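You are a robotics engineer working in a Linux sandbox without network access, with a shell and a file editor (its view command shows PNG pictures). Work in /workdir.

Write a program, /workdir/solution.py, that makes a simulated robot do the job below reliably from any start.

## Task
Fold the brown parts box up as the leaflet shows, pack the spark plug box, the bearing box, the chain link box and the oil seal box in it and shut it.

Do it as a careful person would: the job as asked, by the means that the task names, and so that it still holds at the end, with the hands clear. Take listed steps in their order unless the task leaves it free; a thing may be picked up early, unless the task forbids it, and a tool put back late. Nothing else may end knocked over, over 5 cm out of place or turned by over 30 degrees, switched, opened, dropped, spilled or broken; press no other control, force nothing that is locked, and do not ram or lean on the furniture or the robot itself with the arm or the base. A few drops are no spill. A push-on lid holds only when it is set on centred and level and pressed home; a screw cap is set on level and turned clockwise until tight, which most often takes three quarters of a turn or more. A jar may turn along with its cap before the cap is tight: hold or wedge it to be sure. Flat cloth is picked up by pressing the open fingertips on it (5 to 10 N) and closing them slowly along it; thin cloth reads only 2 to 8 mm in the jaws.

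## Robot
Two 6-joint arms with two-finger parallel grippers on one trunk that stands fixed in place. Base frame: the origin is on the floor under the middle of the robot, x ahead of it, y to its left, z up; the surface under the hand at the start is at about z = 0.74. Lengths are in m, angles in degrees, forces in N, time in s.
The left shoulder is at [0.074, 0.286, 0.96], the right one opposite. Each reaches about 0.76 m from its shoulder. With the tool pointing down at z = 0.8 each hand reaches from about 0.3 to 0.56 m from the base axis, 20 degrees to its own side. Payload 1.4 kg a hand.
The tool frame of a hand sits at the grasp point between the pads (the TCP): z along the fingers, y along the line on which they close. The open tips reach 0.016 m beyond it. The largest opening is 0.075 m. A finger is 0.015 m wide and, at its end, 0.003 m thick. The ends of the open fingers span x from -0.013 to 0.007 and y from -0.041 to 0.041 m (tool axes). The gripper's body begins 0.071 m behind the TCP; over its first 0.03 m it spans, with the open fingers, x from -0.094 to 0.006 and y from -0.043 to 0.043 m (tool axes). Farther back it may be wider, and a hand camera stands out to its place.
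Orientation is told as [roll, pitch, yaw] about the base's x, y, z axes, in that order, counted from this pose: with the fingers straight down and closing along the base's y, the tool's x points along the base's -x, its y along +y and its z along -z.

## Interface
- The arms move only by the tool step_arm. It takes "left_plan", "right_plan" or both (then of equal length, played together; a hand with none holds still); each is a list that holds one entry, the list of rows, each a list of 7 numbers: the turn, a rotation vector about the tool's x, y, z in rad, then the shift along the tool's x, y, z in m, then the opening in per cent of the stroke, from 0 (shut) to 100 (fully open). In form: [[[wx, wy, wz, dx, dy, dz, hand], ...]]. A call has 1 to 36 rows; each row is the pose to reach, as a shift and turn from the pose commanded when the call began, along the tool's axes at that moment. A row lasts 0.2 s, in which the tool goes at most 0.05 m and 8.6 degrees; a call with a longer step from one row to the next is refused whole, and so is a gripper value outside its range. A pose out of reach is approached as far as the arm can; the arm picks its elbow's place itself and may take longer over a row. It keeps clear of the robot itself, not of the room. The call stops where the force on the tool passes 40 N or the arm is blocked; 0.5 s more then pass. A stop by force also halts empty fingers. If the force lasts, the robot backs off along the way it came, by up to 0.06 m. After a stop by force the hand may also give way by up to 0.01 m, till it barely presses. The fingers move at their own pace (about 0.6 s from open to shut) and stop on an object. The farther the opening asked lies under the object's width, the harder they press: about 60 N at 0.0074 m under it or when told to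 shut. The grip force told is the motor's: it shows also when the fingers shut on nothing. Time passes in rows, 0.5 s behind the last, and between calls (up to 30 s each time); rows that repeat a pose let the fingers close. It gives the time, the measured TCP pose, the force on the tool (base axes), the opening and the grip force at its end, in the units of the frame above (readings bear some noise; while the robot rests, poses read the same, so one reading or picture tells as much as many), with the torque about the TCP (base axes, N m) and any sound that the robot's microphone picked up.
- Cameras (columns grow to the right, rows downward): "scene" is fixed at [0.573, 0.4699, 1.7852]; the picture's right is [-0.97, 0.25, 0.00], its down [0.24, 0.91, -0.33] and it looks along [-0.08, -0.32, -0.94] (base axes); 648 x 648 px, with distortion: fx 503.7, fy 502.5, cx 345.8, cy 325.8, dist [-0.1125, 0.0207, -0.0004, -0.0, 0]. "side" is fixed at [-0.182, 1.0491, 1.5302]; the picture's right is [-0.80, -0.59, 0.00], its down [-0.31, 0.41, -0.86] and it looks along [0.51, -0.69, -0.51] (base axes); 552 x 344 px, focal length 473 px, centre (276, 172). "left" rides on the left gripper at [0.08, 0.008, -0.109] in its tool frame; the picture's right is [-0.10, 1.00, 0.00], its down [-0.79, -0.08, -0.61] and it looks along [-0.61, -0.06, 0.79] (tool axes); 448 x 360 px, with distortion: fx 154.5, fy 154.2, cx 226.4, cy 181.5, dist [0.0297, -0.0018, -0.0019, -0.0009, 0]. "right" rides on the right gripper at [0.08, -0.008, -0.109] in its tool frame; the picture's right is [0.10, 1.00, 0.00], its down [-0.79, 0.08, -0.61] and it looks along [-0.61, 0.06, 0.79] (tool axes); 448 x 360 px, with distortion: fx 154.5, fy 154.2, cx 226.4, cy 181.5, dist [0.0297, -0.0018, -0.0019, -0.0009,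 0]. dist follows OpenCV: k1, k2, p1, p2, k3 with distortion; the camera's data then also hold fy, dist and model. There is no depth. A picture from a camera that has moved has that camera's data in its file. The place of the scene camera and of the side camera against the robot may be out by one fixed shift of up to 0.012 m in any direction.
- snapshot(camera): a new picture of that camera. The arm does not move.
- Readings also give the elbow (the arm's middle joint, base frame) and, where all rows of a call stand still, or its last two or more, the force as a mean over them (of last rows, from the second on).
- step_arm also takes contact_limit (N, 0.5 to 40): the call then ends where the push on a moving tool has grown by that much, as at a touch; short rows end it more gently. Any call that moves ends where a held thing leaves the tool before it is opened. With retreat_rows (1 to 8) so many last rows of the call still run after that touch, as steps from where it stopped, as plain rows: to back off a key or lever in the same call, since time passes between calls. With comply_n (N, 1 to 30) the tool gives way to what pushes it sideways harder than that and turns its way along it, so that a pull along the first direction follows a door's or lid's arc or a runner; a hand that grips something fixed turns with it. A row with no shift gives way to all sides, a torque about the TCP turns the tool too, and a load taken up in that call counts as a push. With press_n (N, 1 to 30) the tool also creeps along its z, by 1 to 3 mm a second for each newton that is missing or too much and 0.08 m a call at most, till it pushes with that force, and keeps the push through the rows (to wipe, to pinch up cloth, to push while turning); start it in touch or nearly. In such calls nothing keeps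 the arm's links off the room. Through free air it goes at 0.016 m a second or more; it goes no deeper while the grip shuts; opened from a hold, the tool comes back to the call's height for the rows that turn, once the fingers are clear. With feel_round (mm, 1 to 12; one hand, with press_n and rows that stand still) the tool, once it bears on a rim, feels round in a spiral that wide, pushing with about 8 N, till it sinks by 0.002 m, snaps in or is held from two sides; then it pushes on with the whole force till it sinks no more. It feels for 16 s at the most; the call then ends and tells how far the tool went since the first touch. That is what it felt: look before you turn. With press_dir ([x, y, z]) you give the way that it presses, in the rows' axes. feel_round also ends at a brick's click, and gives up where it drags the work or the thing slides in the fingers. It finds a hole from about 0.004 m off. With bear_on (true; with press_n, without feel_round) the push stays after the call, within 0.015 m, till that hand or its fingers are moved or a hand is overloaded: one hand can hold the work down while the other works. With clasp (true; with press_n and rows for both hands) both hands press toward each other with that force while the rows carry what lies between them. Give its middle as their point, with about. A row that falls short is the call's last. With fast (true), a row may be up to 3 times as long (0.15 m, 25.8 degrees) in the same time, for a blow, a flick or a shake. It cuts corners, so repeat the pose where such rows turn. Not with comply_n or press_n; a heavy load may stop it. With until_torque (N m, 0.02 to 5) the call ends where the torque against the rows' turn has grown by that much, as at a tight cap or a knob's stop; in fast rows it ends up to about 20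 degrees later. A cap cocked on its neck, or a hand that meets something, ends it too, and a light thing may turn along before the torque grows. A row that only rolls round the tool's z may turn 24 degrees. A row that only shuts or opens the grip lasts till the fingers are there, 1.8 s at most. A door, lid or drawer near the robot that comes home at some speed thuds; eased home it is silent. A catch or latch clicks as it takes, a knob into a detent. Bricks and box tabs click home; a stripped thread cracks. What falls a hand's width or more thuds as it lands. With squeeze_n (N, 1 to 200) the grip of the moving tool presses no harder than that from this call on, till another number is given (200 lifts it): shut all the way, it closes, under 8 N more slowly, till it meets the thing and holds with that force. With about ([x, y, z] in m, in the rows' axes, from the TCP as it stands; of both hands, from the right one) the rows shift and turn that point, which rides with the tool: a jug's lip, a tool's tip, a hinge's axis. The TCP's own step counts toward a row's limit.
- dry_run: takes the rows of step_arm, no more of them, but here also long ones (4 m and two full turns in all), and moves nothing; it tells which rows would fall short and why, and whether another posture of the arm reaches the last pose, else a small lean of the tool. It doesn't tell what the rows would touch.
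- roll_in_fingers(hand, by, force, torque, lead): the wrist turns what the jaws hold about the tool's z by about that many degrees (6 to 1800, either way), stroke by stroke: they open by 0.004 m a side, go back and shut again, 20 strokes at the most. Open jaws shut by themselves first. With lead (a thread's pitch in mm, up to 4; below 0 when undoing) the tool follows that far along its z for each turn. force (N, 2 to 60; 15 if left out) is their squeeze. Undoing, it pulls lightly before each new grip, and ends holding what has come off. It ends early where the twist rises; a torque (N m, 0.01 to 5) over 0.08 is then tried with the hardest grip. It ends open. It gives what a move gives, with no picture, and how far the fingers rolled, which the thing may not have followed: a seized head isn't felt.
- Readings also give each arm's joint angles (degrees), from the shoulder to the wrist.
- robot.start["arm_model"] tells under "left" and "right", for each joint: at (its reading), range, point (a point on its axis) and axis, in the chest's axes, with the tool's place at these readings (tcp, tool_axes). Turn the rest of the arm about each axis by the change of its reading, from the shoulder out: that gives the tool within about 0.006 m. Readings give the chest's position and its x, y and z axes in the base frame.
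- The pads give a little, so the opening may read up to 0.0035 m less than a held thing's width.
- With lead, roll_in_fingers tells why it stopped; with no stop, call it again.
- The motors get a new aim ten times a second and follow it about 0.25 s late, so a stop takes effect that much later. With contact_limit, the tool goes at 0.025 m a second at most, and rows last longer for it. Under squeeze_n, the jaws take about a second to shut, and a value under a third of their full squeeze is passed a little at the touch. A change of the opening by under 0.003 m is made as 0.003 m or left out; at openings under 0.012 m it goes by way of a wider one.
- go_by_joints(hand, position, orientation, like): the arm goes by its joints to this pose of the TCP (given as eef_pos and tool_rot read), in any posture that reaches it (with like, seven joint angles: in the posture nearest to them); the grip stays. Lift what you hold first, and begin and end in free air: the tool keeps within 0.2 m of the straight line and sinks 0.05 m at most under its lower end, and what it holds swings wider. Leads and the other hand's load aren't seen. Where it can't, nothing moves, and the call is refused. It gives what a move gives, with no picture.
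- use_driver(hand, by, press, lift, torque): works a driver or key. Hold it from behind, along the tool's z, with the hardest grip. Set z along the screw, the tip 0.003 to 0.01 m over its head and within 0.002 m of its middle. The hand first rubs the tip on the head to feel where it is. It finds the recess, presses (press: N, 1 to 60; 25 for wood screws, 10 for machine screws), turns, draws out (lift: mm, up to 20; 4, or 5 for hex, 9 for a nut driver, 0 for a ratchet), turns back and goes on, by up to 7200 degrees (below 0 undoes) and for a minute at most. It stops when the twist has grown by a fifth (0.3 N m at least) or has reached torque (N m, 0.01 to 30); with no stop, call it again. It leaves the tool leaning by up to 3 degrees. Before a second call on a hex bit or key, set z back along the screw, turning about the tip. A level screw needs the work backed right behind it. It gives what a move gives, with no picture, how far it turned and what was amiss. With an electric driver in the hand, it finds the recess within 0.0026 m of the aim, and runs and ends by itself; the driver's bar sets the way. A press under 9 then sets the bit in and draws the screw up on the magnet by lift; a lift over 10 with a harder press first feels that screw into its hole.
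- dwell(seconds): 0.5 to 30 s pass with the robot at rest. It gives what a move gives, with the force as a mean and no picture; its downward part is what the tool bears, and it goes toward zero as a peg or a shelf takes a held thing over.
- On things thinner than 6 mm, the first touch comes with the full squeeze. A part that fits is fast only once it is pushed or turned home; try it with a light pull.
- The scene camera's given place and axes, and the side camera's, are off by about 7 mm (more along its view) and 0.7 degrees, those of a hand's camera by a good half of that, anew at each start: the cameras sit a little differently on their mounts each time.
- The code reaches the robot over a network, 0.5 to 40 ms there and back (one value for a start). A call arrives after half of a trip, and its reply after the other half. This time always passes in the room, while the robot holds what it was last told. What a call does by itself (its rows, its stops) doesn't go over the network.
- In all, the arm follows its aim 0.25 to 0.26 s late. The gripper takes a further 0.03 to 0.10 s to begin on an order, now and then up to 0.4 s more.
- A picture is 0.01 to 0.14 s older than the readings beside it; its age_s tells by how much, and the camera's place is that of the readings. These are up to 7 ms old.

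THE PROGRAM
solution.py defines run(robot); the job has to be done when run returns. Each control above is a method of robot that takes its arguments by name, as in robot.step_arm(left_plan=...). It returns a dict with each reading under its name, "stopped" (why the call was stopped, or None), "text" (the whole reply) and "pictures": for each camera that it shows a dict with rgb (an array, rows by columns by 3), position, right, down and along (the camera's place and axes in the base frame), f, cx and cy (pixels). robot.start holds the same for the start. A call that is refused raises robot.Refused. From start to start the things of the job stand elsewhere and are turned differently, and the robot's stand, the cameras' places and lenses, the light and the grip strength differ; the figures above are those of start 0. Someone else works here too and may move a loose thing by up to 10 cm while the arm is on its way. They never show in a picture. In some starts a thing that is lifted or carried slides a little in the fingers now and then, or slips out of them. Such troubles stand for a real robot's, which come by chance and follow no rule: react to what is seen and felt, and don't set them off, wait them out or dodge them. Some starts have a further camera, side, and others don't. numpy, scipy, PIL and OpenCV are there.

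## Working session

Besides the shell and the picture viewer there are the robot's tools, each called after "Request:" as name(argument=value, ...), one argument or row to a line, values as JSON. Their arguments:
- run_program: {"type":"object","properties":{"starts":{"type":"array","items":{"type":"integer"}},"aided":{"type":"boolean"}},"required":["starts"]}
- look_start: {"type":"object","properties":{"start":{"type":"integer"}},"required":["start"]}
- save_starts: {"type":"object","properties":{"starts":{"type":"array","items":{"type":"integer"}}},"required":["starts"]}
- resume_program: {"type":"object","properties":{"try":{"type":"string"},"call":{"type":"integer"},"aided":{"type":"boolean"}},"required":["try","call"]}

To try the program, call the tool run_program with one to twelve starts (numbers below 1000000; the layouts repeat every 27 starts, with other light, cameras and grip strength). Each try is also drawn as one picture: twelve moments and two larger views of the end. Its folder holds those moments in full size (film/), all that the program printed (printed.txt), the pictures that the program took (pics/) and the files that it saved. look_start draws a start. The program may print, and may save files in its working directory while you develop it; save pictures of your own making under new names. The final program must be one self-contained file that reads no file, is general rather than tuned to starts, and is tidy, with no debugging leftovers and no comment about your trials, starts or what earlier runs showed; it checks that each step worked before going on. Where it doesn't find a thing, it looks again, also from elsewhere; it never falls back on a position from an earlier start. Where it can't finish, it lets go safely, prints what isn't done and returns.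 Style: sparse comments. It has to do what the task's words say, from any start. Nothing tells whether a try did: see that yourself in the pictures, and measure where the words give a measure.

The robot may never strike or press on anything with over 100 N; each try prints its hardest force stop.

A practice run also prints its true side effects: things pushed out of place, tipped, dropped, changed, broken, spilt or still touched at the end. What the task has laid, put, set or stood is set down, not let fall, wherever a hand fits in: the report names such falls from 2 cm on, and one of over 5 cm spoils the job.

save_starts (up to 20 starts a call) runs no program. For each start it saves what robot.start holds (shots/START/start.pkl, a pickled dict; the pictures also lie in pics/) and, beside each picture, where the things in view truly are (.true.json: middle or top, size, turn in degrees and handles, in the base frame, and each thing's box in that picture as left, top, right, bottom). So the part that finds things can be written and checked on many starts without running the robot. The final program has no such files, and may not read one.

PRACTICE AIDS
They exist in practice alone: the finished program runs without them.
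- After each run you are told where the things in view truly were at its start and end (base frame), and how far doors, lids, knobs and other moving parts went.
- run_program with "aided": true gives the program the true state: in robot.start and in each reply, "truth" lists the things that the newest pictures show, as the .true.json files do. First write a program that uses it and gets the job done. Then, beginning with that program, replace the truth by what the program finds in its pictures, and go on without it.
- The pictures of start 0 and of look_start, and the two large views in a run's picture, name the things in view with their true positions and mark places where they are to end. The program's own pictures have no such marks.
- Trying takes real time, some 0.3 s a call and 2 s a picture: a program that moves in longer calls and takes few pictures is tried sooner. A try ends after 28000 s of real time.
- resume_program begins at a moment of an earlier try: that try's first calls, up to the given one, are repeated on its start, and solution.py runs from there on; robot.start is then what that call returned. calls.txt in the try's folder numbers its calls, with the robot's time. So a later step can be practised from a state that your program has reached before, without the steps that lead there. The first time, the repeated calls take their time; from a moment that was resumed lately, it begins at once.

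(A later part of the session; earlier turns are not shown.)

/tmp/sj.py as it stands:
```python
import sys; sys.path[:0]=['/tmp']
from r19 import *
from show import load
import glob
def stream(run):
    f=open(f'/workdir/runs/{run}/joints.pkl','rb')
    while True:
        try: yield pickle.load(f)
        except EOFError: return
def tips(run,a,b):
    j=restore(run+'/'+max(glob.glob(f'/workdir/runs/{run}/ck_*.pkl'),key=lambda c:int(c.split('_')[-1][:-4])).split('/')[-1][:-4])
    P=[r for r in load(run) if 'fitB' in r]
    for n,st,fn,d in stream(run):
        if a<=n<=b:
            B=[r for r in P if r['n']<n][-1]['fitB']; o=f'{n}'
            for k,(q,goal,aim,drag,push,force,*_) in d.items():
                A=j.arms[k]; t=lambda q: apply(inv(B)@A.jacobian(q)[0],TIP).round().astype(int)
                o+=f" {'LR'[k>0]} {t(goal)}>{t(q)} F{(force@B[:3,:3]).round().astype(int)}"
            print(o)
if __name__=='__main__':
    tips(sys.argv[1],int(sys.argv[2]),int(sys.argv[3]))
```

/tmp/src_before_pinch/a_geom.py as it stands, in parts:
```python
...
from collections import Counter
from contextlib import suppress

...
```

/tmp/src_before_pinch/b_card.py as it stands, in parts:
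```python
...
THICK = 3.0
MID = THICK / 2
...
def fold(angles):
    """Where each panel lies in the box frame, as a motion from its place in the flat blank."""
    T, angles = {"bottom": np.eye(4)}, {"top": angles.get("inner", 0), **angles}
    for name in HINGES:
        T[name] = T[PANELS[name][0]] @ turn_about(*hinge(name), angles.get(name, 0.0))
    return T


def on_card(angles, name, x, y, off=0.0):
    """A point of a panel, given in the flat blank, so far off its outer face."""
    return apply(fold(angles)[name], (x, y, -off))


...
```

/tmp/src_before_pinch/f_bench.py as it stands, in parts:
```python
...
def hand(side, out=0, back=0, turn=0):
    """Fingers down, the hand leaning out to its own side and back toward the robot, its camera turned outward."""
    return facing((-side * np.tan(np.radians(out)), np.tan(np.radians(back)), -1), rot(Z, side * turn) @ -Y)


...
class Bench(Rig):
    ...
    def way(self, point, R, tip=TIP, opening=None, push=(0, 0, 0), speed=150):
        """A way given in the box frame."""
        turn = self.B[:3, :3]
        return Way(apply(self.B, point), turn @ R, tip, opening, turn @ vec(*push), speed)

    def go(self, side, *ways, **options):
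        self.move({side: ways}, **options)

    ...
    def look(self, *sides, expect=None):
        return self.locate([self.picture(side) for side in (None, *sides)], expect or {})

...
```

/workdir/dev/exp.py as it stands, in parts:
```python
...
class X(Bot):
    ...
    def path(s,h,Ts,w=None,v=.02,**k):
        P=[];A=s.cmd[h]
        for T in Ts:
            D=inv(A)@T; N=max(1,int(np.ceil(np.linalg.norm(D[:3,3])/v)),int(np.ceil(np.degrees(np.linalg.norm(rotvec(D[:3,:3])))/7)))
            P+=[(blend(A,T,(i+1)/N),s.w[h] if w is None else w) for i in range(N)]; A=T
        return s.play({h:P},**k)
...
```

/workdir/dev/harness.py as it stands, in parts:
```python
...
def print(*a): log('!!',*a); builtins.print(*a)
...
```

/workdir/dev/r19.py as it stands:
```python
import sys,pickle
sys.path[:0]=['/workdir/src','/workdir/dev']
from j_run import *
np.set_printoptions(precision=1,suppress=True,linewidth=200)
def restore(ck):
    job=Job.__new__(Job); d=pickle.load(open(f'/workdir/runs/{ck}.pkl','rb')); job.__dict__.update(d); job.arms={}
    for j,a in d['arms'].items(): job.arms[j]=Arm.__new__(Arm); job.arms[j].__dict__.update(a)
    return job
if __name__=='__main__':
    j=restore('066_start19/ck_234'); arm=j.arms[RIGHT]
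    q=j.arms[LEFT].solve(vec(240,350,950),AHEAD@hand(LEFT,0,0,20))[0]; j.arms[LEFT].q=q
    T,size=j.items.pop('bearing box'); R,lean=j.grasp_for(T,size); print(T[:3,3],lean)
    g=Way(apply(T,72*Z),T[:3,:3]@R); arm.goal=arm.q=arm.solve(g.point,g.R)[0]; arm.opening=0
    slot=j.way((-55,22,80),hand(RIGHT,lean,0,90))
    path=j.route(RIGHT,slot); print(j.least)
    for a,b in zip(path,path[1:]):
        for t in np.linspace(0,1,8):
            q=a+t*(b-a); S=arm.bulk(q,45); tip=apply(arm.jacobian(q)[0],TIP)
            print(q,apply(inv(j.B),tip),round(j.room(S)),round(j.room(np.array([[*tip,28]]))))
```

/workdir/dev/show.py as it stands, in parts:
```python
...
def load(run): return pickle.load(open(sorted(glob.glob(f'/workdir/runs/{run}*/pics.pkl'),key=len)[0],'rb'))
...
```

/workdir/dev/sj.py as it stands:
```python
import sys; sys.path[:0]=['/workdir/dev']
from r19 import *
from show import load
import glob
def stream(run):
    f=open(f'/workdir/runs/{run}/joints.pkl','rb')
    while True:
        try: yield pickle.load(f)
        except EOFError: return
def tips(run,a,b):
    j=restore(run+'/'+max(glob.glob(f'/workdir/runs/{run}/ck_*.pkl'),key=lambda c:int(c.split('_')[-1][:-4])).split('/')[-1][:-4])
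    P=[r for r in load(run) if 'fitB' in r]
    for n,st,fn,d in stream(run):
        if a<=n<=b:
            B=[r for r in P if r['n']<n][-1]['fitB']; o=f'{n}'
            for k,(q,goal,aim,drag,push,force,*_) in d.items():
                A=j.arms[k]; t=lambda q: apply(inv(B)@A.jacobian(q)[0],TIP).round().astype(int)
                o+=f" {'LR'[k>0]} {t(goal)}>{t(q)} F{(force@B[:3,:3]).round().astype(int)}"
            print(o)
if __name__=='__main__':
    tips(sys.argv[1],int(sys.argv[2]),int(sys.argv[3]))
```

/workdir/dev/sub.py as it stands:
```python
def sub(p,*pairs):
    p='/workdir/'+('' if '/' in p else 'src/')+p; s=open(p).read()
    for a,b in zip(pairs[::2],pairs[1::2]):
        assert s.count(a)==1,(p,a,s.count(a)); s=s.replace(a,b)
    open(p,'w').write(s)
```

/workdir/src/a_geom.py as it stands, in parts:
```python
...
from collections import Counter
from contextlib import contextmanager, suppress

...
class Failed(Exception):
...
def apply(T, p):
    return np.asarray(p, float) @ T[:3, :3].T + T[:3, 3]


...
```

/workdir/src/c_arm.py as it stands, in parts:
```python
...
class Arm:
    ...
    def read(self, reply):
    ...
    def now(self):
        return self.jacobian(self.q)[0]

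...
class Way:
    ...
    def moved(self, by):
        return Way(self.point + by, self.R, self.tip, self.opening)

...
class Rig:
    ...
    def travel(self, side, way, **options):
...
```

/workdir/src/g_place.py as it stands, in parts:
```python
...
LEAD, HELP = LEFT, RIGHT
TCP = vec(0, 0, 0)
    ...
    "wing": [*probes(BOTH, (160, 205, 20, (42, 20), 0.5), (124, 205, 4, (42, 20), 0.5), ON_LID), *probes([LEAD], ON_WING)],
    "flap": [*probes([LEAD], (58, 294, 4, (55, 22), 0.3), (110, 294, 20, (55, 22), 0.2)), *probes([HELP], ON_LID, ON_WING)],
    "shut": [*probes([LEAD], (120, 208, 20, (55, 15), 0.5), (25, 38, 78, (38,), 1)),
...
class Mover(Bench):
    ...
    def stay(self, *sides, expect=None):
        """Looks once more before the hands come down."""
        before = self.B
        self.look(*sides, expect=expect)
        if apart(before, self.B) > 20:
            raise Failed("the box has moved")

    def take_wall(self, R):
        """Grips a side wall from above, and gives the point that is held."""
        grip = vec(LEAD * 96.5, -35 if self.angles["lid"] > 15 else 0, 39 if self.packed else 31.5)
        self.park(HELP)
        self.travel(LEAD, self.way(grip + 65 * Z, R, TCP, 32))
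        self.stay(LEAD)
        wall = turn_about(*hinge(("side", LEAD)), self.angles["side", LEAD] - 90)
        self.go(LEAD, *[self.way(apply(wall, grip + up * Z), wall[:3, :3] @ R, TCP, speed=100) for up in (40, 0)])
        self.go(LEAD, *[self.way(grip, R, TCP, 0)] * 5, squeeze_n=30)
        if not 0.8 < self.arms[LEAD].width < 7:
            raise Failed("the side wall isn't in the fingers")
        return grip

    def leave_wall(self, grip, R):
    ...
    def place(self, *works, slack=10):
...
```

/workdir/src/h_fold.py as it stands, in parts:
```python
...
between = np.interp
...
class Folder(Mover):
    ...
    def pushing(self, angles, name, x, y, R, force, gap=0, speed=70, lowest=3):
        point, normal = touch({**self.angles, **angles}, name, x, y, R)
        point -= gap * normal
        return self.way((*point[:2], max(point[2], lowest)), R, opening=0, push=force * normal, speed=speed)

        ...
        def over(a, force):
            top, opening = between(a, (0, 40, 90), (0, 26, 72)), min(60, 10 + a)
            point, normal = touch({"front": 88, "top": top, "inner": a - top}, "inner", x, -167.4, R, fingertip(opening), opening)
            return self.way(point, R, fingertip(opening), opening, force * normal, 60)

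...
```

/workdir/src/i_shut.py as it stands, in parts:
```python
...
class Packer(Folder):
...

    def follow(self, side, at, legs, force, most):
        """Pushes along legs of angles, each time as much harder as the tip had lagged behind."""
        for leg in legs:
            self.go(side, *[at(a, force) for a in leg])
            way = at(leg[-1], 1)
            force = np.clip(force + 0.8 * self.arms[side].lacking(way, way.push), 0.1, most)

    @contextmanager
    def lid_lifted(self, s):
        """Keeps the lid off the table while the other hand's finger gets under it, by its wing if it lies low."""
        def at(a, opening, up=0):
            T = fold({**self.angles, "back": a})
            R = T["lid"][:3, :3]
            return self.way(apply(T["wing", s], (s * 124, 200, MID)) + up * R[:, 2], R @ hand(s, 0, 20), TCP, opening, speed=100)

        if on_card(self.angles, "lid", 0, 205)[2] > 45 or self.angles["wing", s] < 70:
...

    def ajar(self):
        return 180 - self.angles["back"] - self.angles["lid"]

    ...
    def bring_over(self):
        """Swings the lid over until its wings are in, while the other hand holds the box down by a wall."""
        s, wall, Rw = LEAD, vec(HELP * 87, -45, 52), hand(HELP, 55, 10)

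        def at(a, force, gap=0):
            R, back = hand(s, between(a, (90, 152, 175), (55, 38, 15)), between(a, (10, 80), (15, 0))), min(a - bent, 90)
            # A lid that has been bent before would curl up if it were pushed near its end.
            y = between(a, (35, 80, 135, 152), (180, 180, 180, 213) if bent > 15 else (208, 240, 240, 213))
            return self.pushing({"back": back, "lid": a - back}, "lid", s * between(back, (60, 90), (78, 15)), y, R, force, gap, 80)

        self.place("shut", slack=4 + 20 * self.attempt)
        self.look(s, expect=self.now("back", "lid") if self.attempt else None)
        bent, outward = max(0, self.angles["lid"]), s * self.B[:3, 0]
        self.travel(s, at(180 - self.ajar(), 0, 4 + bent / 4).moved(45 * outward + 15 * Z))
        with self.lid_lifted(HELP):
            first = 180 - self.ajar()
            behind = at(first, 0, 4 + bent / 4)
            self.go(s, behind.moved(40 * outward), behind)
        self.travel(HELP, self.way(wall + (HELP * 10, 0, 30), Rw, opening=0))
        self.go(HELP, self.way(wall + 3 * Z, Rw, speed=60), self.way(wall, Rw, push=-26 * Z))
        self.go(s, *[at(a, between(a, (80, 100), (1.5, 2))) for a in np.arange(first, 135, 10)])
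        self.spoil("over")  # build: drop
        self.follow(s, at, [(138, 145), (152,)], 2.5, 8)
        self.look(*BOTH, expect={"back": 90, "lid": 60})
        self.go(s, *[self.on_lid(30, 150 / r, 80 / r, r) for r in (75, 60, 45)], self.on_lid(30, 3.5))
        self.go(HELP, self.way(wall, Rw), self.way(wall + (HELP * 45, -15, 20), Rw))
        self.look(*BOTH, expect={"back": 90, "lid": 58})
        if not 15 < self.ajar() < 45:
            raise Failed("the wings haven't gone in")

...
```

```bash
cd /workdir; dev/lg 089_start72 'FOLD THE LEFT WING' 170; dev/lg 089_start74 'FOLD THE LEFT WING' 170
```

```text
== 089_start72
436 t=674 cpu=103 FOLD THE LEFT WING
 439 stay box(379,1,-91) err(-3,-6,0.8) back=37/37 m 59 6 [2 2 0]
 451 crease box(379,1,-91) err(-3,-5,0.1) back=3/3 Lw=98/95 m 83 25 [ 1  1 -2]
451 t=698 cpu=106 FOLD THE RIGHT WING
 455 stay box(379,2,-91) err(-4,-5,0.0) back=2/3 Lw=98/95 m 51 13 [ 0 -2  0]
   wing width 2.2
 460 lid_lifted box(368,5,-92) err(-3,-8,0.6) back=27/27 Lw=98/91 m 49 13 [ 1 -1 -1]
 474 crease box(381,3,-92) err(-5,-6,0.3) back=3/3 Lw=97/90 Rw=96/95 m 57 31 [1 0 0]
474 t=731 cpu=111 FOLD THE LID'S FLAP
   place [372. -32. -82.] 2.2s
 478 stay box(381,1,-92) err(-4,-6,0.4) back=2/3 Lw=96/90 Rw=98 m 61 30 [3 1 1]
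 484 shift box(372,-30,-83) err(-4,-5,-0.2) back=2/4 Lw=96/90 Rw=98 m 48 32 [0 1 1]
 488 stay box(371,-30,-83) err(-4,-5,-0.3) back=2/4 Lw=95/90 Rw=97/95 m 83 22 [2 2 0]
   wing width 2.2
 493 lid_lifted box(363,-29,-83) err(-4,-7,0.1) back=26/26 Lw=94/90 Rw=97/90 m 72 0 [0 0 0]
   # 503 ['stopped in row 8 (right hand): the force on the tool passed its limit at 40 N '] [array([-1.,  0.,  2.]), array([3., 1., 2.])]
!! fold the lid's flap: the arm stopped: stopped in row 8 (right hand): the force on the tool passed its limit at 40 N 
 512 inspect box(374,-28,-81) err(-4,-5,0.6) Lw=93 Rw=97 m 90
 518 inspect box(374,-28,-81) err(-4,-6,0.7) back=3/2 Lw=92 Rw=96 m 90 67 54 [ 1 -2  0] [0 3 1]
518 t=808 cpu=124 FOLD THE LID'S FLAP
 522 stay box(374,-28,-82) err(-4,-5,0.5) Lw=91/90 Rw=95/90 m 85 17 [ 0  4 -1]
   wing width 2.4
 527 lid_lifted box(362,-27,-82) err(-5,-9,-0.1) back=26/25 Lw=91/90 Rw=95/90 m 73 -1 [0 0 0]
 540 crease box(375,-26,-80) err(-4,-5,0.1) back=4/3 flap=4/0 Lw=91/90 Rw=95/90 m 74 12 [-2 -1 -1]
540 t=846 cpu=128 FOLD THE LID'S FLAP
 544 stay box(376,-26,-80) err(-4,-5,-0.0) back=3/3 flap=3/0 Lw=90/90 Rw=95/90 m 84 21 [1 0 0]
   wing width 2.2
 549 lid_lifted box(363,-27,-80) err(-4,-10,0.2) back=27/24 flap=3/0 Lw=90/90 Rw=95/90 m 70 -2 [ 0  0 -1]
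 562 crease box(377,-26,-78) err(-5,-6,-0.1) back=3/3 flap=9/0 Lw=90/90 Rw=94/88 m 77 -3 [ 0  1 -1]
562 t=876 cpu=132 FOLD THE LID'S FLAP
 566 stay box(378,-26,-78) err(-5,-5,-0.1) back=2/3 flap=8/0 Lw=90/90 Rw=94/88 m 83 18 [1 2 0]
   wing width 2.2
 571 lid_lifted box(359,-27,-78) err(-6,-9,-0.5) back=23/22 flap=7/0 Lw=90/90 Rw=94/90 m 70 -3 [-1 -1 -2]
 584 crease box(372,-23,-77) err(-5,-6,0.7) back=4/3 flap=2/3 Lw=90/90 Rw=94/89 m 78 17 [ 0  1 -1]
END 590 t=921 undone ["fold the lid's flap"]
== 089_start74
378 t=586 cpu=99 FOLD THE LEFT WING
 381 stay box(358,116,-91) err(3,5,0.5) back=36/37 m 50 10 [ 0  0 -1]
 393 crease box(357,118,-92) err(1,3,-0.7) back=3/3 Lw=99/95 m 72 26 [ 0  0 -1]
393 t=613 cpu=106 FOLD THE RIGHT WING
 397 stay box(357,117,-92) err(2,3,-0.7) back=2/3 Lw=99/95 m 64 16 [ 1 -1  0]
   wing width 2.4
 402 lid_lifted box(345,116,-92) err(2,2,0.1) back=26/26 Lw=99/90 m 45 16 [ 0  0 -1]
 416 crease box(360,115,-92) err(1,4,0.3) back=3/3 Lw=98/90 Rw=94/94 m 64 31 [ 1  0 -1]
416 t=650 cpu=116 FOLD THE LID'S FLAP
   place [344.  92. -78.] 2.3s
 420 stay box(360,115,-92) err(1,4,0.3) back=3/3 Lw=98 Rw=95 m 67 34 [0 1 1]
 426 shift box(344,95,-79) err(3,4,-0.1) back=3/3 Lw=98/90 Rw=96 m 64 34 [-4  2  0]
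 430 stay box(344,95,-79) err(3,4,0.1) back=4/3 Lw=98/90 Rw=96/94 m 64 23 [-1  1 -2]
   wing width 2.4
 435 lid_lifted box(331,91,-79) err(3,10,-0.5) back=23/21 lid=0/-3 Lw=99/90 Rw=96/89 m 20 -4 [-1  0  2]
 448 crease box(344,102,-81) err(3,4,0.4) back=2/3 flap=50/51 Lw=98/90 Rw=96/90 m 66 16 [-1  1 -1]
448 t=703 cpu=124 SHUT THE LID
 450 bring_over box(344,102,-81) err(2,4,0.3) back=2/3 flap=50/51 Lw=98/90 Rw=96/90 m 66 16 [-1  1 -1]
 454 stay box(344,102,-81) err(3,4,0.4) back=2/3 flap=49/51 Lw=98/90 Rw=94/90 m 63 22 [-1  3 -1]
   wing width 2.4
 459 lid_lifted box(344,102,-81) err(0,22,-0.6) back=2/22 lid=0/-3 flap=49/52 Lw=98/90 Rw=94/88 m -22 -24 [0 0 0]
!! shut the lid: the box isn't seen
 468 inspect box(335,98,-80) err(3,12,0.3) back=11/13 lid=8 flap=44 Lw=98/90 Rw=95 m 40
 474 inspect box(328,96,-80) err(4,4,0.4) back=8/13 lid=4 flap=46 Lw=98 Rw=92 m 75 56 65 [-1  1  1] [0 0 1]
474 t=749 cpu=167 SHUT THE LID
   place [360. 104. -88.] 1.8s
 477 stay box(327,97,-80) err(3,3,0.3) back=9/13 lid=4 flap=46 Lw=98/90 Rw=91 m 61 35 [0 1 1]
 483 shift box(361,104,-88) err(2,5,-0.6) back=9/12 lid=4 flap=45 Lw=98/90 Rw=91 m 75 37 [-4  1  0]
 485 bring_over box(361,104,-88) err(2,5,-0.6) back=10/12 lid=3 flap=45 Lw=98/90 Rw=91 m 76 36 [-5  1  0]
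 489 stay box(360,104,-88) err(2,4,-0.6) back=9/12 lid=3/-1 flap=46/52 Lw=97/90 Rw=90/88 m 68 25 [1 3 0]
   wing width 2.4
 494 lid_lifted box(355,102,-88) err(2,3,-0.7) back=26/29 lid=3/1 flap=46/52 Lw=97/90 Rw=90/90 m 61 7 [ 1 -1 -2]
 505 bring_over box(368,105,-90) err(2,3,-0.5) back=90 lid=59/65 flap=45/52 Lw=97/90 Rw=90/90 m 35 0 0 [ 2 -2  1] [0 0 1]
 510 bring_over box(368,106,-89) err(2,3,0.1) back=90/90 lid=60/58 flap=45/53 Lw=97/90 Rw=90/90 m 32 1 16 [1 0 0] [-2 -2 -1]
 517 <held> inner=94 lid=61 flap=107 back=90 top=85 B -1.0 -3.0 0.9 l[-22.  37.  76.]F[-2.  7.  5.] r[  4. -53.  59.]F[ 0. -1.  2.]
 521 <down> inner=94 lid=76 flap=106 back=90 top=85 B -1.0 -3.0 0.9 l[-23.  32.  63.]F[-1.  2. 13.] r[  5. -57.  53.]F[-1. -2.  3.]
 525 <alone> lid=80 inner=94 flap=97 back=90 top=85 B -2.0 -6.0 0.9 l[-24.  30.  61.]F[ 1. -2.  4.] r[  6. -84. 105.]F[-1. -0. -4.]
 532 <pressed> lid=93 inner=94 flap=87 back=90 top=85 B -2.0 -6.0 0.9 l[-23.  30.  53.]F[-0. -5.  2.] r[ 10. -86. 104.]F[-1.  1. -2.]
 536 inspect box(365,107,-88) err(1,3,-0.4) back=87/88 lid=96/93 flap=57/87 Lw=97/90 Rw=90 m 65
 542 inspect box(365,106,-88) err(2,3,-0.4) back=87/88 lid=91/93 flap=88/87 Lw=97/90 Rw=90/90 m 68 39 42 [-2  1  1] [ 0 -1  0]
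END 544 t=899 undone []
```

```bash
cd /workdir; python dev/sj.py 089_start72 485 504; python dev/sj.py 089_start72 519 540; python - <<'EOF'
import sys; sys.path[:0]=['/workdir/dev']
from show import load
import numpy as np
for r in load('089_start72'):
    if 484<r['n']<530 and r['TB'] is not None: print(r['n'],r['side'],r['TB'][:3,3].round(1),r['true'].get('back'),r['true'].get('lid'))
EOF
python dev/show.py 089_start72 485 495 lrs 4; cat dev/herr.py
```

```text
485 L [-112  294   23]>[-111  291   25] F[0 0 2]
486 R [ 88 201  77]>[ 90 200  77] F[  3 -13   0]
489 R [ 88 203  23]>[ 89 200  23] F[-1  0  3]
490 R [ 88 203  23]>[ 88 203  22] F[  3 -14   0]
491 R [ 88 181  77]>[ 90 177  74] F[-3  8 -4]
494 L [-58 294   4]>[-56 292   5] F[1 8 1]
495 R [ 91 205  46]>[ 91 211  49] F[ 2 -7  2]
496 R [ 91 191 105]>[ 90 194 104] F[ 0  1 -3]
497 R [  0 181  75]>[  2 179  74] F[  3 -10   1]
498 R [  0 195   3]>[  0 186  11] F[ 9 -6 30]
499 L [-58 288  27]>[-69 297  11] F[  1  17 -15]
500 L [-58 265  40]>[-80 281  14] F[ -8   3 -12]
501 L [-58 256  41]>[-82 273  11] F[ -4  24 -14]
502 L [-58 250  41]>[-83 266   9] F[ -3  24 -13]
503 L [-98 297  46]>[-94 296  23] F[ 0 -1  2]
504 R [ 17 176  88]>[ 19 178  84] F[-1  1 -3]
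519 L [-112  294   23]>[-112  293   21] F[ -3 -13   4]
520 R [ 89 200  78]>[ 88 200  79] F[ 3 -8  1]
523 R [ 90 203  22]>[ 90 201  21] F[0 0 2]
524 R [ 90 203  22]>[ 91 203  18] F[-5 13  0]
525 R [ 90 181  77]>[ 91 174  70] F[-3  7 -4]
528 L [-58 294   4]>[-59 294   5] F[ -3 -12   5]
529 R [ 91 209  46]>[ 90 215  49] F[  2 -10   0]
530 R [ 91 196 105]>[ 90 200 106] F[ 1  1 -3]
531 R [  0 181  75]>[  3 179  72] F[ 4 -9  0]
532 R [  0 195   3]>[  0 186  10] F[ 8 -6 29]
533 L [-58 288  27]>[-70 296  10] F[  0  19 -15]
534 L [-58 265  40]>[-80 282  14] F[ -4  21 -14]
535 L [-58 256  41]>[-80 272  12] F[ -3  21 -15]
536 L [-58 250  41]>[-82 267  10] F[ -5  23 -13]
537 L [-98 296  46]>[-98 298  49] F[ 1  6 -2]
538 R [  0 195  73]>[ -1 195  73] F[ 0  3 -3]
487 None [377.  -33.  739.5] 3.5 -0.3
488 1 [377.  -33.  739.5] 3.5 -0.3
492 None [369.  -33.  740.5] 25.7 0.2
493 -1 [370.  -33.  740.5] 25.9 0.2
512 None [380.  -31.  739.5] 25.9 0.2
514 -1 [380.  -31.  739.5] 2.5 0.2
517 1 [380.  -31.  739.5] 2.5 0.2
521 None [380.  -31.  739.5] 2.5 0.8
522 1 [380.  -31.  739.5] 2.5 0.8
526 None [369.  -30.  740.5] 24.6 2.1
527 -1 [372.  -30.  740.5] 25.2 2.2
4
import sys; sys.path[:0]=['/workdir/dev','/workdir/src']
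from re_look import *
def err(r):
    p=pic(r); A={**r['fitA'],**{k:r['true'][k] for k in('flap','back') if k in r['true']}}; B=r['fitB']; best=[]
    p.slack=(2,10)
    for d in itertools.product((-10,0,10),repeat=3):
        p.correct(np.r_[0,0,0,d]); align([p],B,A,reaches=(10,5,3,2)); best.append((merits([p],B,A)[0],p.change))
    m,c=max(best,key=lambda b:b[0]-norm(b[1][3:])/10); return m,c[:3]@B[:3,:3],c[3:]@B[:3,:3]
for run in sys.argv[2:]:
    R=[r for r in load(run) if r['side'] is not None and sys.argv[1] in r['step'] and r.get('expect')][:1]
    for r in R:
        m,a,t=err(r); print(run,r['n'],r['side'],'tip',apply(inv(r['fitB']),r['pivot']).round(),r['pivot'].round(),'m',round(m),'rot',a,'shift',t.round())
```

View /tmp/m.png

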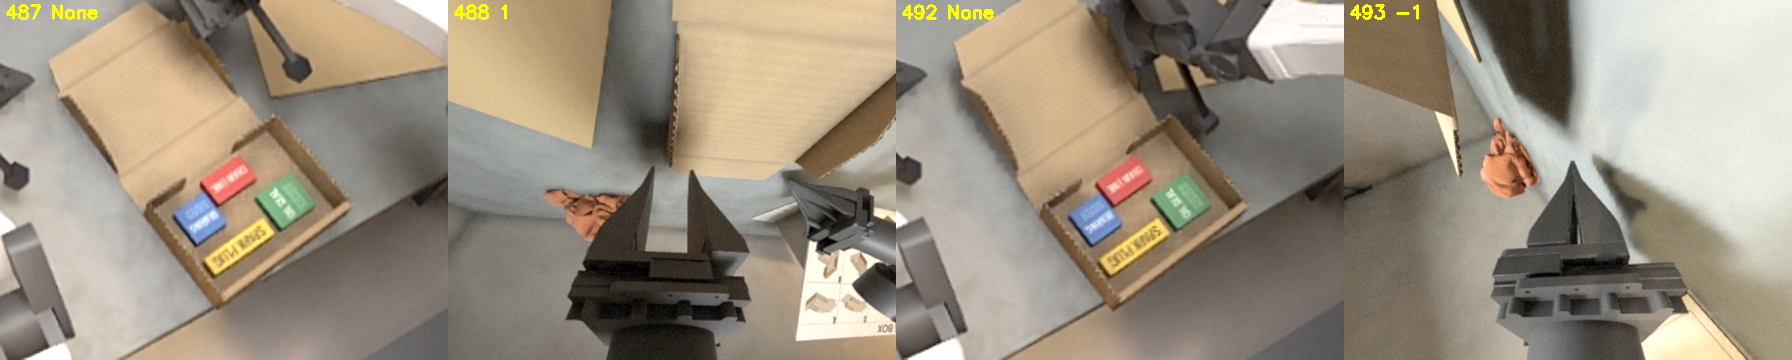

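```bash
cd /workdir; sed -i "s/and r.get('expect')\]\[:1\]/and r.get('expect') and r['expect'].get('back')==3][:4]/" dev/herr.py; OMP_NUM_THREADS=1 python dev/herr.py flap 089_start72 089_start74 089_start58 2>&1 | tail; OMP_NUM_THREADS=1 python dev/herr.py wing 089_start72 089_start74 089_start58 2>&1 | tail;  grep -h 'calib\|no sight' runs/089_*/log.txt runs/086_start72/log.txt | grep -v ' calibrate' | cut -c1-200; dev/lg 089_start58 'FOLD THE LEFT WING' 170
```

```text
089_start72 540 -1 tip [-87. 287.  49.] [643. 111. 789.] m 17 rot [-0.7 -0.5 -0.4] shift [ 1. -4. -7.]
089_start72 562 -1 tip [-91. 288.  46.] [639. 123. 786.] m 17 rot [-0.8 -0.9 -1. ] shift [ 6. -6. -9.]
089_start72 584 -1 tip [-92. 285.  47.] [630. 129. 787.] m 16 rot [-0.4 -0.9 -0.1] shift [-1.  1. -6.]
089_start74 448 -1 tip [-102.  279.   45.] [602. 248. 785.] m 18 rot [ 1.3 -0.4  0.8] shift [-3. -2.  3.]
089_start58 391 -1 tip [-104.  282.   44.] [586. 188. 784.] m 17 rot [ 1.2 -0.1 -0.1] shift [-2. -0.  3.]
089_start72 451 -1 tip [-137.  204.   62.] [585. 135. 802.] m 26 rot [ 1.  -0.4 -0.1] shift [-1.  2. -2.]
089_start72 474 1 tip [141. 190.  62.] [ 567. -144.  802.] m 32 rot [ 0.4  0.2 -0.7] shift [-1.  2. -1.]
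089_start74 393 -1 tip [-139.  204.   63.] [565. 251. 803.] m 27 rot [ 1.1 -0.5  0.2] shift [ 0. -0. -1.]
089_start74 416 1 tip [137. 191.  62.] [546. -28. 802.] m 31 rot [ 0.6  0.7 -0.1] shift [-1.  2. -2.]
089_start58 346 -1 tip [-140.  205.   61.] [487. 203. 801.] m 27 rot [ 0.9 -0.3 -0.2] shift [ 3.  2. -2.]
089_start58 369 1 tip [135. 196.  65.] [565. -69. 805.] m 31 rot [ 0.7  0.5 -0.9] shift [ 1.  2. -1.]
  calib [ 0.3 -1.6  1.3 -1.5 -0.1 -2. ] [ 5.  1. -3.] [ 0.5 -1.   2.5 -4.   1.7  3.1] [-2. -2.  3.] box(434,94,-72) err(2,4,-0.1) items 4
   no sight 67 1
  calib [ 0.2  0.1  0.5 -2.8 -0.4 -2.1] [-0.  3.  5.] [ 0.6 -0.3  1.5 -3.8  1.8  3.4] [-1. -3.  4.] box(459,90,-84) err(1,8,-0.2) items 4
  calib [ 0.3 -0.4  0.5  2.  -0.4 -1.9] [ 7.  1. -1.] [-0.5 -1.1  2.2 -0.2 -1.3  2.3] [ 0. -3.  1.] box(517,132,4) err(-3,-0,0.4) items 4
   no sight 97 -1
   no sight 99 -1
  calib [ 0.  -0.7  1.1  1.7 -0.3 -2. ] [ 4.  5. -2.] [ 0.3 -0.4  0.4  0.1 -1.2  2.9] [-3. -6. -2.] box(450,26,-82) err(-4,-7,0.2) items 4
   no sight 10 -1
  calib [-0.2 -0.6 -0.1 -0.   0.7 -0.7] [-2. -4. -1.] [-0.3 -0.9  2.6 -1.5  0.9 -1.4] [1. 3. 2.] box(478,202,-5) err(3,-1,-0.0) items 4
  calib [ 0.6 -0.1 -0.  -1.3  0.8 -0.1] [-1.  1.  1.] [ 0.1  0.2 -0.1 -0.3  1.4 -0.5] [ 1. -1.  1.] box(458,162,-93) err(2,4,-0.6) items 4
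  calib [ 0.1  0.1  0.1  2.  -0.5 -2.1] [7. 0. 1.] [-0.7 -0.8  2.1 -0.5 -1.6  2.1] [-0. -2.  3.] box(519,133,4) err(-1,-0,0.5) items 4
   no sight 95 -1
   no sight 97 -1
  calib [ 0.2 -0.9  1.4  1.9  0.  -1.9] [ 4.  4. -1.] [ 0.6 -0.9  1.1 -0.  -1.1  3.1] [-2. -6. -2.] box(443,28,-80) err(-5,-9,0.4) items 4
== 089_start58
321 t=512 cpu=65 FOLD THE LEFT WING
   place [336.   8. -72.] 2.8s
 325 stay box(367,34,-84) err(-1,7,0.2) back=35/35 m 50 25 [1 2 0]
 331 shift box(333,8,-72) err(2,7,0.6) back=34/35 m 52 9 [ 1  3 -1]
 334 stay box(333,8,-73) err(2,7,0.3) back=35/35 m 82 6 [ 1  2 -1]
 346 crease box(333,8,-72) err(1,7,-0.5) back=3/3 Lw=99/96 m 78 27 [ 1 -1 -1]
346 t=554 cpu=73 FOLD THE RIGHT WING
 350 stay box(333,8,-72) err(1,7,-0.3) back=3/3 Lw=99/96 m 60 17 [ 2 -4  0]
   wing width 2.4
 355 lid_lifted box(327,5,-73) err(0,6,-0.0) back=27/26 Lw=99/90 m 52 6 [ 3 -1 -2]
 369 crease box(338,4,-73) err(1,7,-0.4) back=3/3 Lw=98/90 Rw=96/94 m 70 31 [ 1 -1 -1]
369 t=588 cpu=78 FOLD THE LID'S FLAP
 373 stay box(339,4,-73) err(1,7,-0.4) back=3/3 Lw=97/90 Rw=96/94 m 82 23 [ 2 -1  0]
   wing width 2.4
 378 lid_lifted box(332,4,-73) err(1,7,0.2) back=27/26 Lw=97/90 Rw=96/90 m 31 4 [1 1 0]
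 391 crease box(342,11,-74) err(1,6,-0.2) back=2/3 flap=64/65 Lw=97/90 Rw=96/90 m 76 16 [0 1 0]
391 t=620 cpu=82 SHUT THE LID
 393 bring_over box(342,11,-74) err(1,6,-0.2) back=2/3 flap=64/65 Lw=97/90 Rw=96/90 m 75 16 [ 0  2 -1]
 397 stay box(343,11,-74) err(1,7,-0.2) back=3/3 flap=64/65 Lw=95/90 Rw=94/90 m 84 18 [-1  2 -2]
   wing width 2.4
 402 lid_lifted box(336,10,-73) err(2,14,-0.5) back=29/26 flap=65/65 Lw=95/90 Rw=95/90 m 30 -4 [1 0 1]
 413 bring_over box(347,12,-78) err(2,6,0.9) back=91 lid=61/64 flap=65/65 Lw=95/90 Rw=95/90 m 27 1 -7 [3 0 0] [ 4  5 -1]
 418 bring_over box(347,13,-78) err(1,6,0.6) back=91/90 lid=59/60 flap=64/65 Lw=95/90 Rw=94/91 m 23 6 9 [2 1 0] [0 0 2]
 425 <held> lid=63 flap=106 back=90 B -1.0 -6.0 -0.6 l[-23.  34.  74.]F[-2.  4.  8.] r[  3. -57.  60.]F[-0. -2.  2.]
 429 <down> lid=79 flap=107 back=90 B -1.0 -6.0 -0.6 l[-23.  31.  62.]F[-1.  2. 11.] r[  5. -59.  55.]F[ 0. -3.  0.]
 433 <alone> lid=82 flap=96 back=90 B -3.0 -7.0 -0.6 l[-25.  31.  60.]F[1. 1. 5.] r[  8. -84. 108.]F[-1. -1. -4.]
 440 <pressed> lid=93 flap=87 back=90 B -3.0 -7.0 -0.6 l[-24.  30.  54.]F[-3. -3.  5.] r[ 11. -86. 106.]F[-2. -1. -4.]
 444 inspect box(347,13,-79) err(2,7,0.3) back=89 lid=94/93 flap=54 Lw=95/90 Rw=94/91 m 64
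 450 inspect box(347,13,-79) err(2,6,0.3) back=88/88 lid=91/93 flap=86/87 Lw=95/90 Rw=94/91 m 60 33 37 [ 0 -1 -1] [-2  3  1]
END 452 t=726 undone []
```

```bash
cd /workdir; cat > /tmp/e.py <<'EOF'
from sub import sub
s=open('src/i_shut.py').read()
a=s.index('    @contextmanager'); b=s.index('    def ajar(self):')
new='''    def lift_onto(self, side, way):
        """Where the lid lies too low for a finger to get under it, the other hand lifts it by its wing meanwhile."""
        s = -side

        def at(a, opening, up=0):
            T = fold({**self.angles, "back": a})
            R = T["lid"][:3, :3]
            return self.way(apply(T["wing", s], (s * 124, 200, MID)) + up * R[:, 2], R @ hand(s, 0, 20), TCP, opening, speed=100)

        if on_card(self.angles, "lid", 0, 205)[2] > 45 or self.angles["wing", s] < 70:
            return
        self.travel(s, at(self.angles["back"], 32, 55))
        self.stay(s)
        first = self.angles["back"]
        self.go(s, at(first, 32, 35), at(first, 32))
        self.pinch(s, at(first, 0), "wing")
        self.go(s, *[at(a, 0) for a in np.linspace(first, 24, 4)])
        self.go(side, way)
        self.angles["back"] = last = max(first, 13)
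        self.go(s, at(last, 0))
        self.go(s, *[at(last, 30, up) for up in (0, 0, 60)], squeeze_n=200)

    def crease(self, name):
        """One hand presses the lid flat while the other bends the flap or a wing over."""
        flap = name == "flap"
        s = LEAD if flap else name[1]

        def at(a, force):
            x, y, R = 124, 205, hand(s, between(a, (30, 120), (42, 25)), 20)
            if flap:
                x, y = 58, between(a, (20, 70), ((299, 305, 293, 299)[self.attempt], 294))
                R = hand(s, between(a, (30, 90), (55, 45)), between(a, (0, 60), (22, 12)))
            return self.pushing({"back": 0, "lid": 0, name: a}, name, s * x, y, R, force, lowest=4)

        def press(a, up=0, force=0):
            return self.way(on_card({"back": a}, "lid", 0, 195, -THICK - up), hand(-s, 28, 22), opening=0, push=-force * Z, speed=80)

        self.place(*(("flap", "shut") if flap else ("wing", "flap", "shut")), slack=6)
        outward = s * self.B[:3, 0]
        self.travel(s, at(0, 0).moved((54 if flap else 38) * outward + 20 * Z))
        self.lift_onto(s, at(0, 0))
        self.travel(-s, press(self.angles["back"], 45))
        self.stay(-s, expect=self.now("back"))
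        first = self.angles["back"]
        self.go(s, at(0, 0))
        self.go(-s, press(first, 10), *map(press, np.linspace(first, 0, 5)), press(0, force=15))
        if flap:
            self.follow(s, at, [(20, 35), (45, 60), (70, 80, 90), (100,), (108, 108)], 6, 11)
        else:
            self.follow(s, at, [(40, 50, 60), (70, 85, 100), (115, 130, 145), (160, 170, 176)], 5, 14)
            self.go(s, *[at(176, 14)] * 2)
        ways = [at(a, 0) for a in (range(93, 40, -15) if flap else range(161, 80, -15))]
        self.go(s, *ways, ways[-1].moved(40 * outward + 30 * Z))
        self.go(-s, press(0), press(0, 70))
        self.look(s, expect={name: 55 if flap else 95, "back": 3})

'''
open('src/i_shut.py','w').write(s[:a]+new+s[b:])
sub('i_shut.py','''        self.travel(s, at(180 - self.ajar(), 0, 4 + bent / 4).moved(45 * outward + 15 * Z))
        with self.lid_lifted(HELP):
            first = 180 - self.ajar()
            behind = at(first, 0, 4 + bent / 4)
            self.go(s, behind.moved(40 * outward), behind)
        self.travel(HELP, self.way(wall + (HELP * 10, 0, 30), Rw, opening=0))
        self.go(HELP, self.way(wall + 3 * Z, Rw, speed=60), self.way(wall, Rw, push=-26 * Z))
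        self.go(s, *[at(a, between(a, (80, 100), (1.5, 2))) for a in np.arange(first, 135, 10)])
''','''        behind = at(max(180 - self.ajar(), 13), 0, 4 + bent / 4)
        self.travel(s, behind.moved(45 * outward + 5 * Z))
        self.lift_onto(s, behind)
        self.travel(HELP, self.way(wall + (HELP * 10, 0, 30), Rw, opening=0))
        self.stay(HELP, expect=self.now("back"))
        first = 180 - self.ajar()
        self.go(HELP, self.way(wall + 3 * Z, Rw, speed=60), self.way(wall, Rw, push=-26 * Z))
        self.go(s, at(first, 0, 4 + bent / 4), *[at(a, between(a, (80, 100), (1.5, 2))) for a in np.arange(first, 135, 10)])
''')
sub('a_geom.py','from contextlib import contextmanager, suppress','from contextlib import suppress')
sub('g_place.py','''        self.go(LEAD, *[self.way(grip, R, TCP, 0)] * 5, squeeze_n=30)
        if not 0.8 < self.arms[LEAD].width < 7:
            raise Failed("the side wall isn't in the fingers")
        return grip
''','''        self.pinch(LEAD, self.way(grip, R, TCP, 0), "side wall")
        return grip
''','''    def take_wall(self, R):''','''    def pinch(self, side, way, what):
        self.go(side, *[way] * 5, squeeze_n=30)
        if not 0.8 < self.arms[side].width < 7:
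            raise Failed(f"the {what} isn't in the fingers")

    def take_wall(self, R):''','(58, 294, 4, (55, 22), 0.3), (110, 294, 20, (55, 22), 0.2)','(58, 299, 4, (55, 22), 0.7), (110, 299, 20, (55, 22), 0.2)')
EOF
PYTHONPATH=dev python /tmp/e.py; python dev/build.py dev notes ck=089_start72/ck_436; dev/lg 089_start72 'LOCK THE FRONT' 170 | head -24; dev/lg 089_start72 'PACK THE CHAIN' 170 | head -14
```

```text
dev 1988 lines
== 089_start72
196 t=290 cpu=53 LOCK THE FRONT WALL
 200 stay box(450,27,-82) err(-5,-7,0.1) Ls=84/82 Lfe=90/90-38/-40 Rs=85/82 Rfe=90/89-38 m 64 32 [ 0 -1  1]
 208 tip_over box(455,19,-83) err(-5,-7,0.3) front=4/0 Ls=85/88 Lfe=90/89-38/-40 Rs=85/82 Rfe=90/88-38 m 62 27 [-1 -2  0]
!! lock the front wall: the front wall stays flat
 215 inspect box(456,18,-82) err(-4,-7,0.6) front=-3/0 Ls=86/88 Lfe=90/89-38/-40 Rs=85/82 Rfe=90/88-38 m 92
 221 inspect box(455,18,-82) err(-4,-7,0.6) Ls=87/88 Lfe=91/89-38/-40 Rs=85/82 Rfe=90/88-39/-38 m 91 48 37 [ 1 -1  0] [ 0  5 -1]
221 t=333 cpu=63 LOCK THE FRONT WALL
 224 stay box(455,19,-83) err(-5,-7,0.4) Ls=88/88 Lfe=91/89-38/-40 Rs=85/82 Rfe=90/88-39 m 65 26 [ 0 -3  0]
 232 tip_over box(461,12,-83) err(-5,-6,0.6) front=7/4 Ls=88/88 Lfe=91/89-38/-40 Rs=85/82 Rfe=90/88-38 m 61 29 [-1 -2  0]
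!! lock the front wall: the front wall stays flat
 239 inspect box(461,12,-83) err(-4,-6,0.7) front=1/4 Ls=87/88 Lfe=91/89-38/-40 Rs=85/82 Rfe=90/88-38 m 92
 245 inspect box(461,11,-83) err(-4,-7,0.8) front=7/4 Ls=87/88 Lfe=91/89-39/-40 Rs=85/82 Rfe=90/88-38/-38 m 90 48 46 [ 1 -1  1] [ 0  4 -1]
245 t=380 cpu=73 LOCK THE FRONT WALL
 248 stay box(461,12,-83) err(-5,-7,0.7) front=7/4 Ls=88/88 Lfe=90/89-39/-40 Rs=85/82 Rfe=90/88-39 m 62 26 [ 1 -2  0]
 256 tip_over box(468,8,-84) err(-5,-7,0.1) front=24/22 Ls=88/88 Lfe=90/89-38/-40 Rs=85/82 Rfe=90/88-38 m 64 25 [-1 -2  0]
 261 stay box(468,7,-84) err(-5,-7,0.2) front=24/22 Ls=88/88 Lfe=90/89-39/-40 Rs=85/82 Rfe=89/88-39/-38 m 67 35 28 [1 1 1] [1 0 1]
 266 stay box(469,9,-83) err(-4,-6,0.6) front=24/22 Ls=88/88 Lfe=90/89-39 Rs=89/87 Rfe=88/88-39/-38 m 71 27 [ 1 -2  0]
 270 hold box(469,9,-83) err(-4,-6,0.7) front=24/22 Ls=88/88 Lfe=90/89-38 Rs=90/87 Rfe=88/88-39/-38 m 64 23 [ 1 -2  0]
   # 280 ['heard: click, click'] [array([-9.,  5., 12.]), array([-1., -4., 27.])]
   rock -13
282 t=446 cpu=77 PRESS THE FRONT WALL HOME
 286 stay box(471,12,-84) err(-4,-7,0.6)-38/-40-39/-38 m 46 45 [ 1 -1  2]
 289 <seated>-40-38 B 4.0 7.0 -0.6 l[-22. -61. 103.]F[ 0.  1. -3.]
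== 089_start72
392 t=605 cpu=97 PACK THE CHAIN LINK BOX
 401 stay box(379,1,-91) err(-3,-6,1.0) back=38/37 m 66 24 [3 3 0]
   item chain link box [10. 41.  3.] -86 true [11. 42.  4.] -90
405 t=624 cpu=98 PACK THE OIL SEAL BOX
!! pack the oil seal box: the oil seal box isn't in the fingers
 417 inspect box(379,2,-91) err(-3,-6,0.9) back=38/37 m 80
 423 inspect box(379,1,-91) err(-3,-6,1.0) back=38/37 m 80 42 38 [ 1 -2  0] [-2  3  2]
423 t=655 cpu=101 PACK THE OIL SEAL BOX
 432 stay box(379,1,-91) err(-3,-6,1.0) back=38/37 m 62 23 [4 4 0]
   item oil seal box [ 42. -21.   3.] -88 true [ 51. -18.   4.] -90
436 t=674 cpu=103 FOLD THE LEFT WING
 439 stay box(379,1,-91) err(-3,-6,0.8) back=37/37 m 59 6 [2 2 0]
 451 crease box(379,1,-91) err(-3,-5,0.1) back=3/3 Lw=98/95 m 83 25 [ 1  1 -2]
```

Request:
resume_program(
  try="089_start72",
  call=436,
  aided=true,
)

```text
start 72: the program ran to its end; ended at 1146 s after 229 calls; force stops 0; side effects: pk box on the floor; pk seal on the floor; picture: runs/090_start72/film.png
truly, at the start (base frame, m): brown parts box middle [0.52, 0.133, 0.741], turned 4.0 degrees; spark plug box middle [0.479, -0.33, 0.76], turned -18.0 degrees; brown parts box inside top [0.52, 0.135, 0.743], turned 4.0 degrees; bearing box middle [0.56, -0.356, 0.758], turned -18.0 degrees; chain link box middle [0.514, -0.22, 0.758], turned -18.0 degrees; oil seal box middle [0.595, -0.246, 0.757], turned -18.0 degrees; brown parts box left front ear middle [0.406, 0.027, 0.741], turned to -0.0 degrees (shut 90.0, open 0.0); brown parts box left side middle [0.398, 0.124, 0.741], turned to 0.0 degrees (shut 90.0, open 0.0); brown parts box left back ear middle [0.391, 0.221, 0.741], turned to 0.0 degrees (shut 90.0, open 0.0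); brown parts box front wall middle [0.528, 0.036, 0.741], turned to -0.0 degrees (shut 90.0, open 0.0); brown parts box wall top middle [0.53, 0.008, 0.741], turned to -0.0 degrees (shut 90.0, open 0.0); brown parts box inner wall middle [0.532, -0.021, 0.741], turned to -0.0 degrees (shut 90.0, open 0.0); brown parts box left lid wing middle [0.395, 0.317, 0.741], turned to 0.0 degrees (shut 90.0, open 0.0); brown parts box back wall middle [0.513, 0.23, 0.741], turned to -0.0 degrees (shut 90.0, open 0.0); brown parts box lid middle [0.506, 0.322, 0.741], turned to 0.0 degrees (shut 90.0, open 0.0); brown parts box right front ear middle [0.649, 0.045, 0.741], turned to -0.0 degrees (shut 90.0, open 0.0)
truly, at the end (base frame, m): brown parts box middle [0.395, 0.09, 0.001], turned -30.0 degrees; spark plug box middle [0.452, 0.106, 0.014], turned 79.0 degrees; brown parts box inside top [0.396, 0.091, 0.003], turned -30.0 degrees; bearing box middle [0.228, 0.066, 0.055], turned -25.0 degrees; chain link box middle [0.208, -0.021, 0.055], turned -164.0 degrees; oil seal box middle [0.488, 0.15, 0.043], turned -40.0 degrees; order board middle [0.539, -0.289, 0.744], turned -18.0 degrees
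truly, parts that move: brown parts box left front ear turns from 90 (shut) to 0 (open) degrees: -0 at the start, -78.8 to 158.4 on the way, 89.6 at the end; brown parts box left side turns from 90 (shut) to 0 (open) degrees: 0 at the start, 0 to 161.2 on the way, 90.1 at the end; brown parts box left back ear turns from 90 (shut) to 0 (open) degrees: 0 at the start, -78.8 to 155.7 on the way, 89.3 at the end; brown parts box front wall turns from 90 (shut) to 0 (open) degrees: -0 at the start, -0.1 to 90.6 on the way, 89.4 at the end; brown parts box wall top turns from 90 (shut) to 0 (open) degrees: -0 at the start, -0.1 to 97.8 on the way, 87.8 at the end; brown parts box inner wall turns from 90 (shut) to 0 (open) degrees: -0 at the start, -0 to 109.2 on the way, 91.4 at the end; brown parts box left lid wing turns from 90 (shut) to 0 (open) degrees: 0 at the start, 0 to 172 on the way, 90 at the end; brown parts box back wall turns from 90 (shut) to 0 (open) degrees: -0 at the start, -1.5 to 90.6 on the way, 37.5 at the end
shut the lid: the wings haven't gone in
shut the lid: the wings haven't gone in
shut the lid: the wings haven't gone in
shut the lid: the box isn't seen
```

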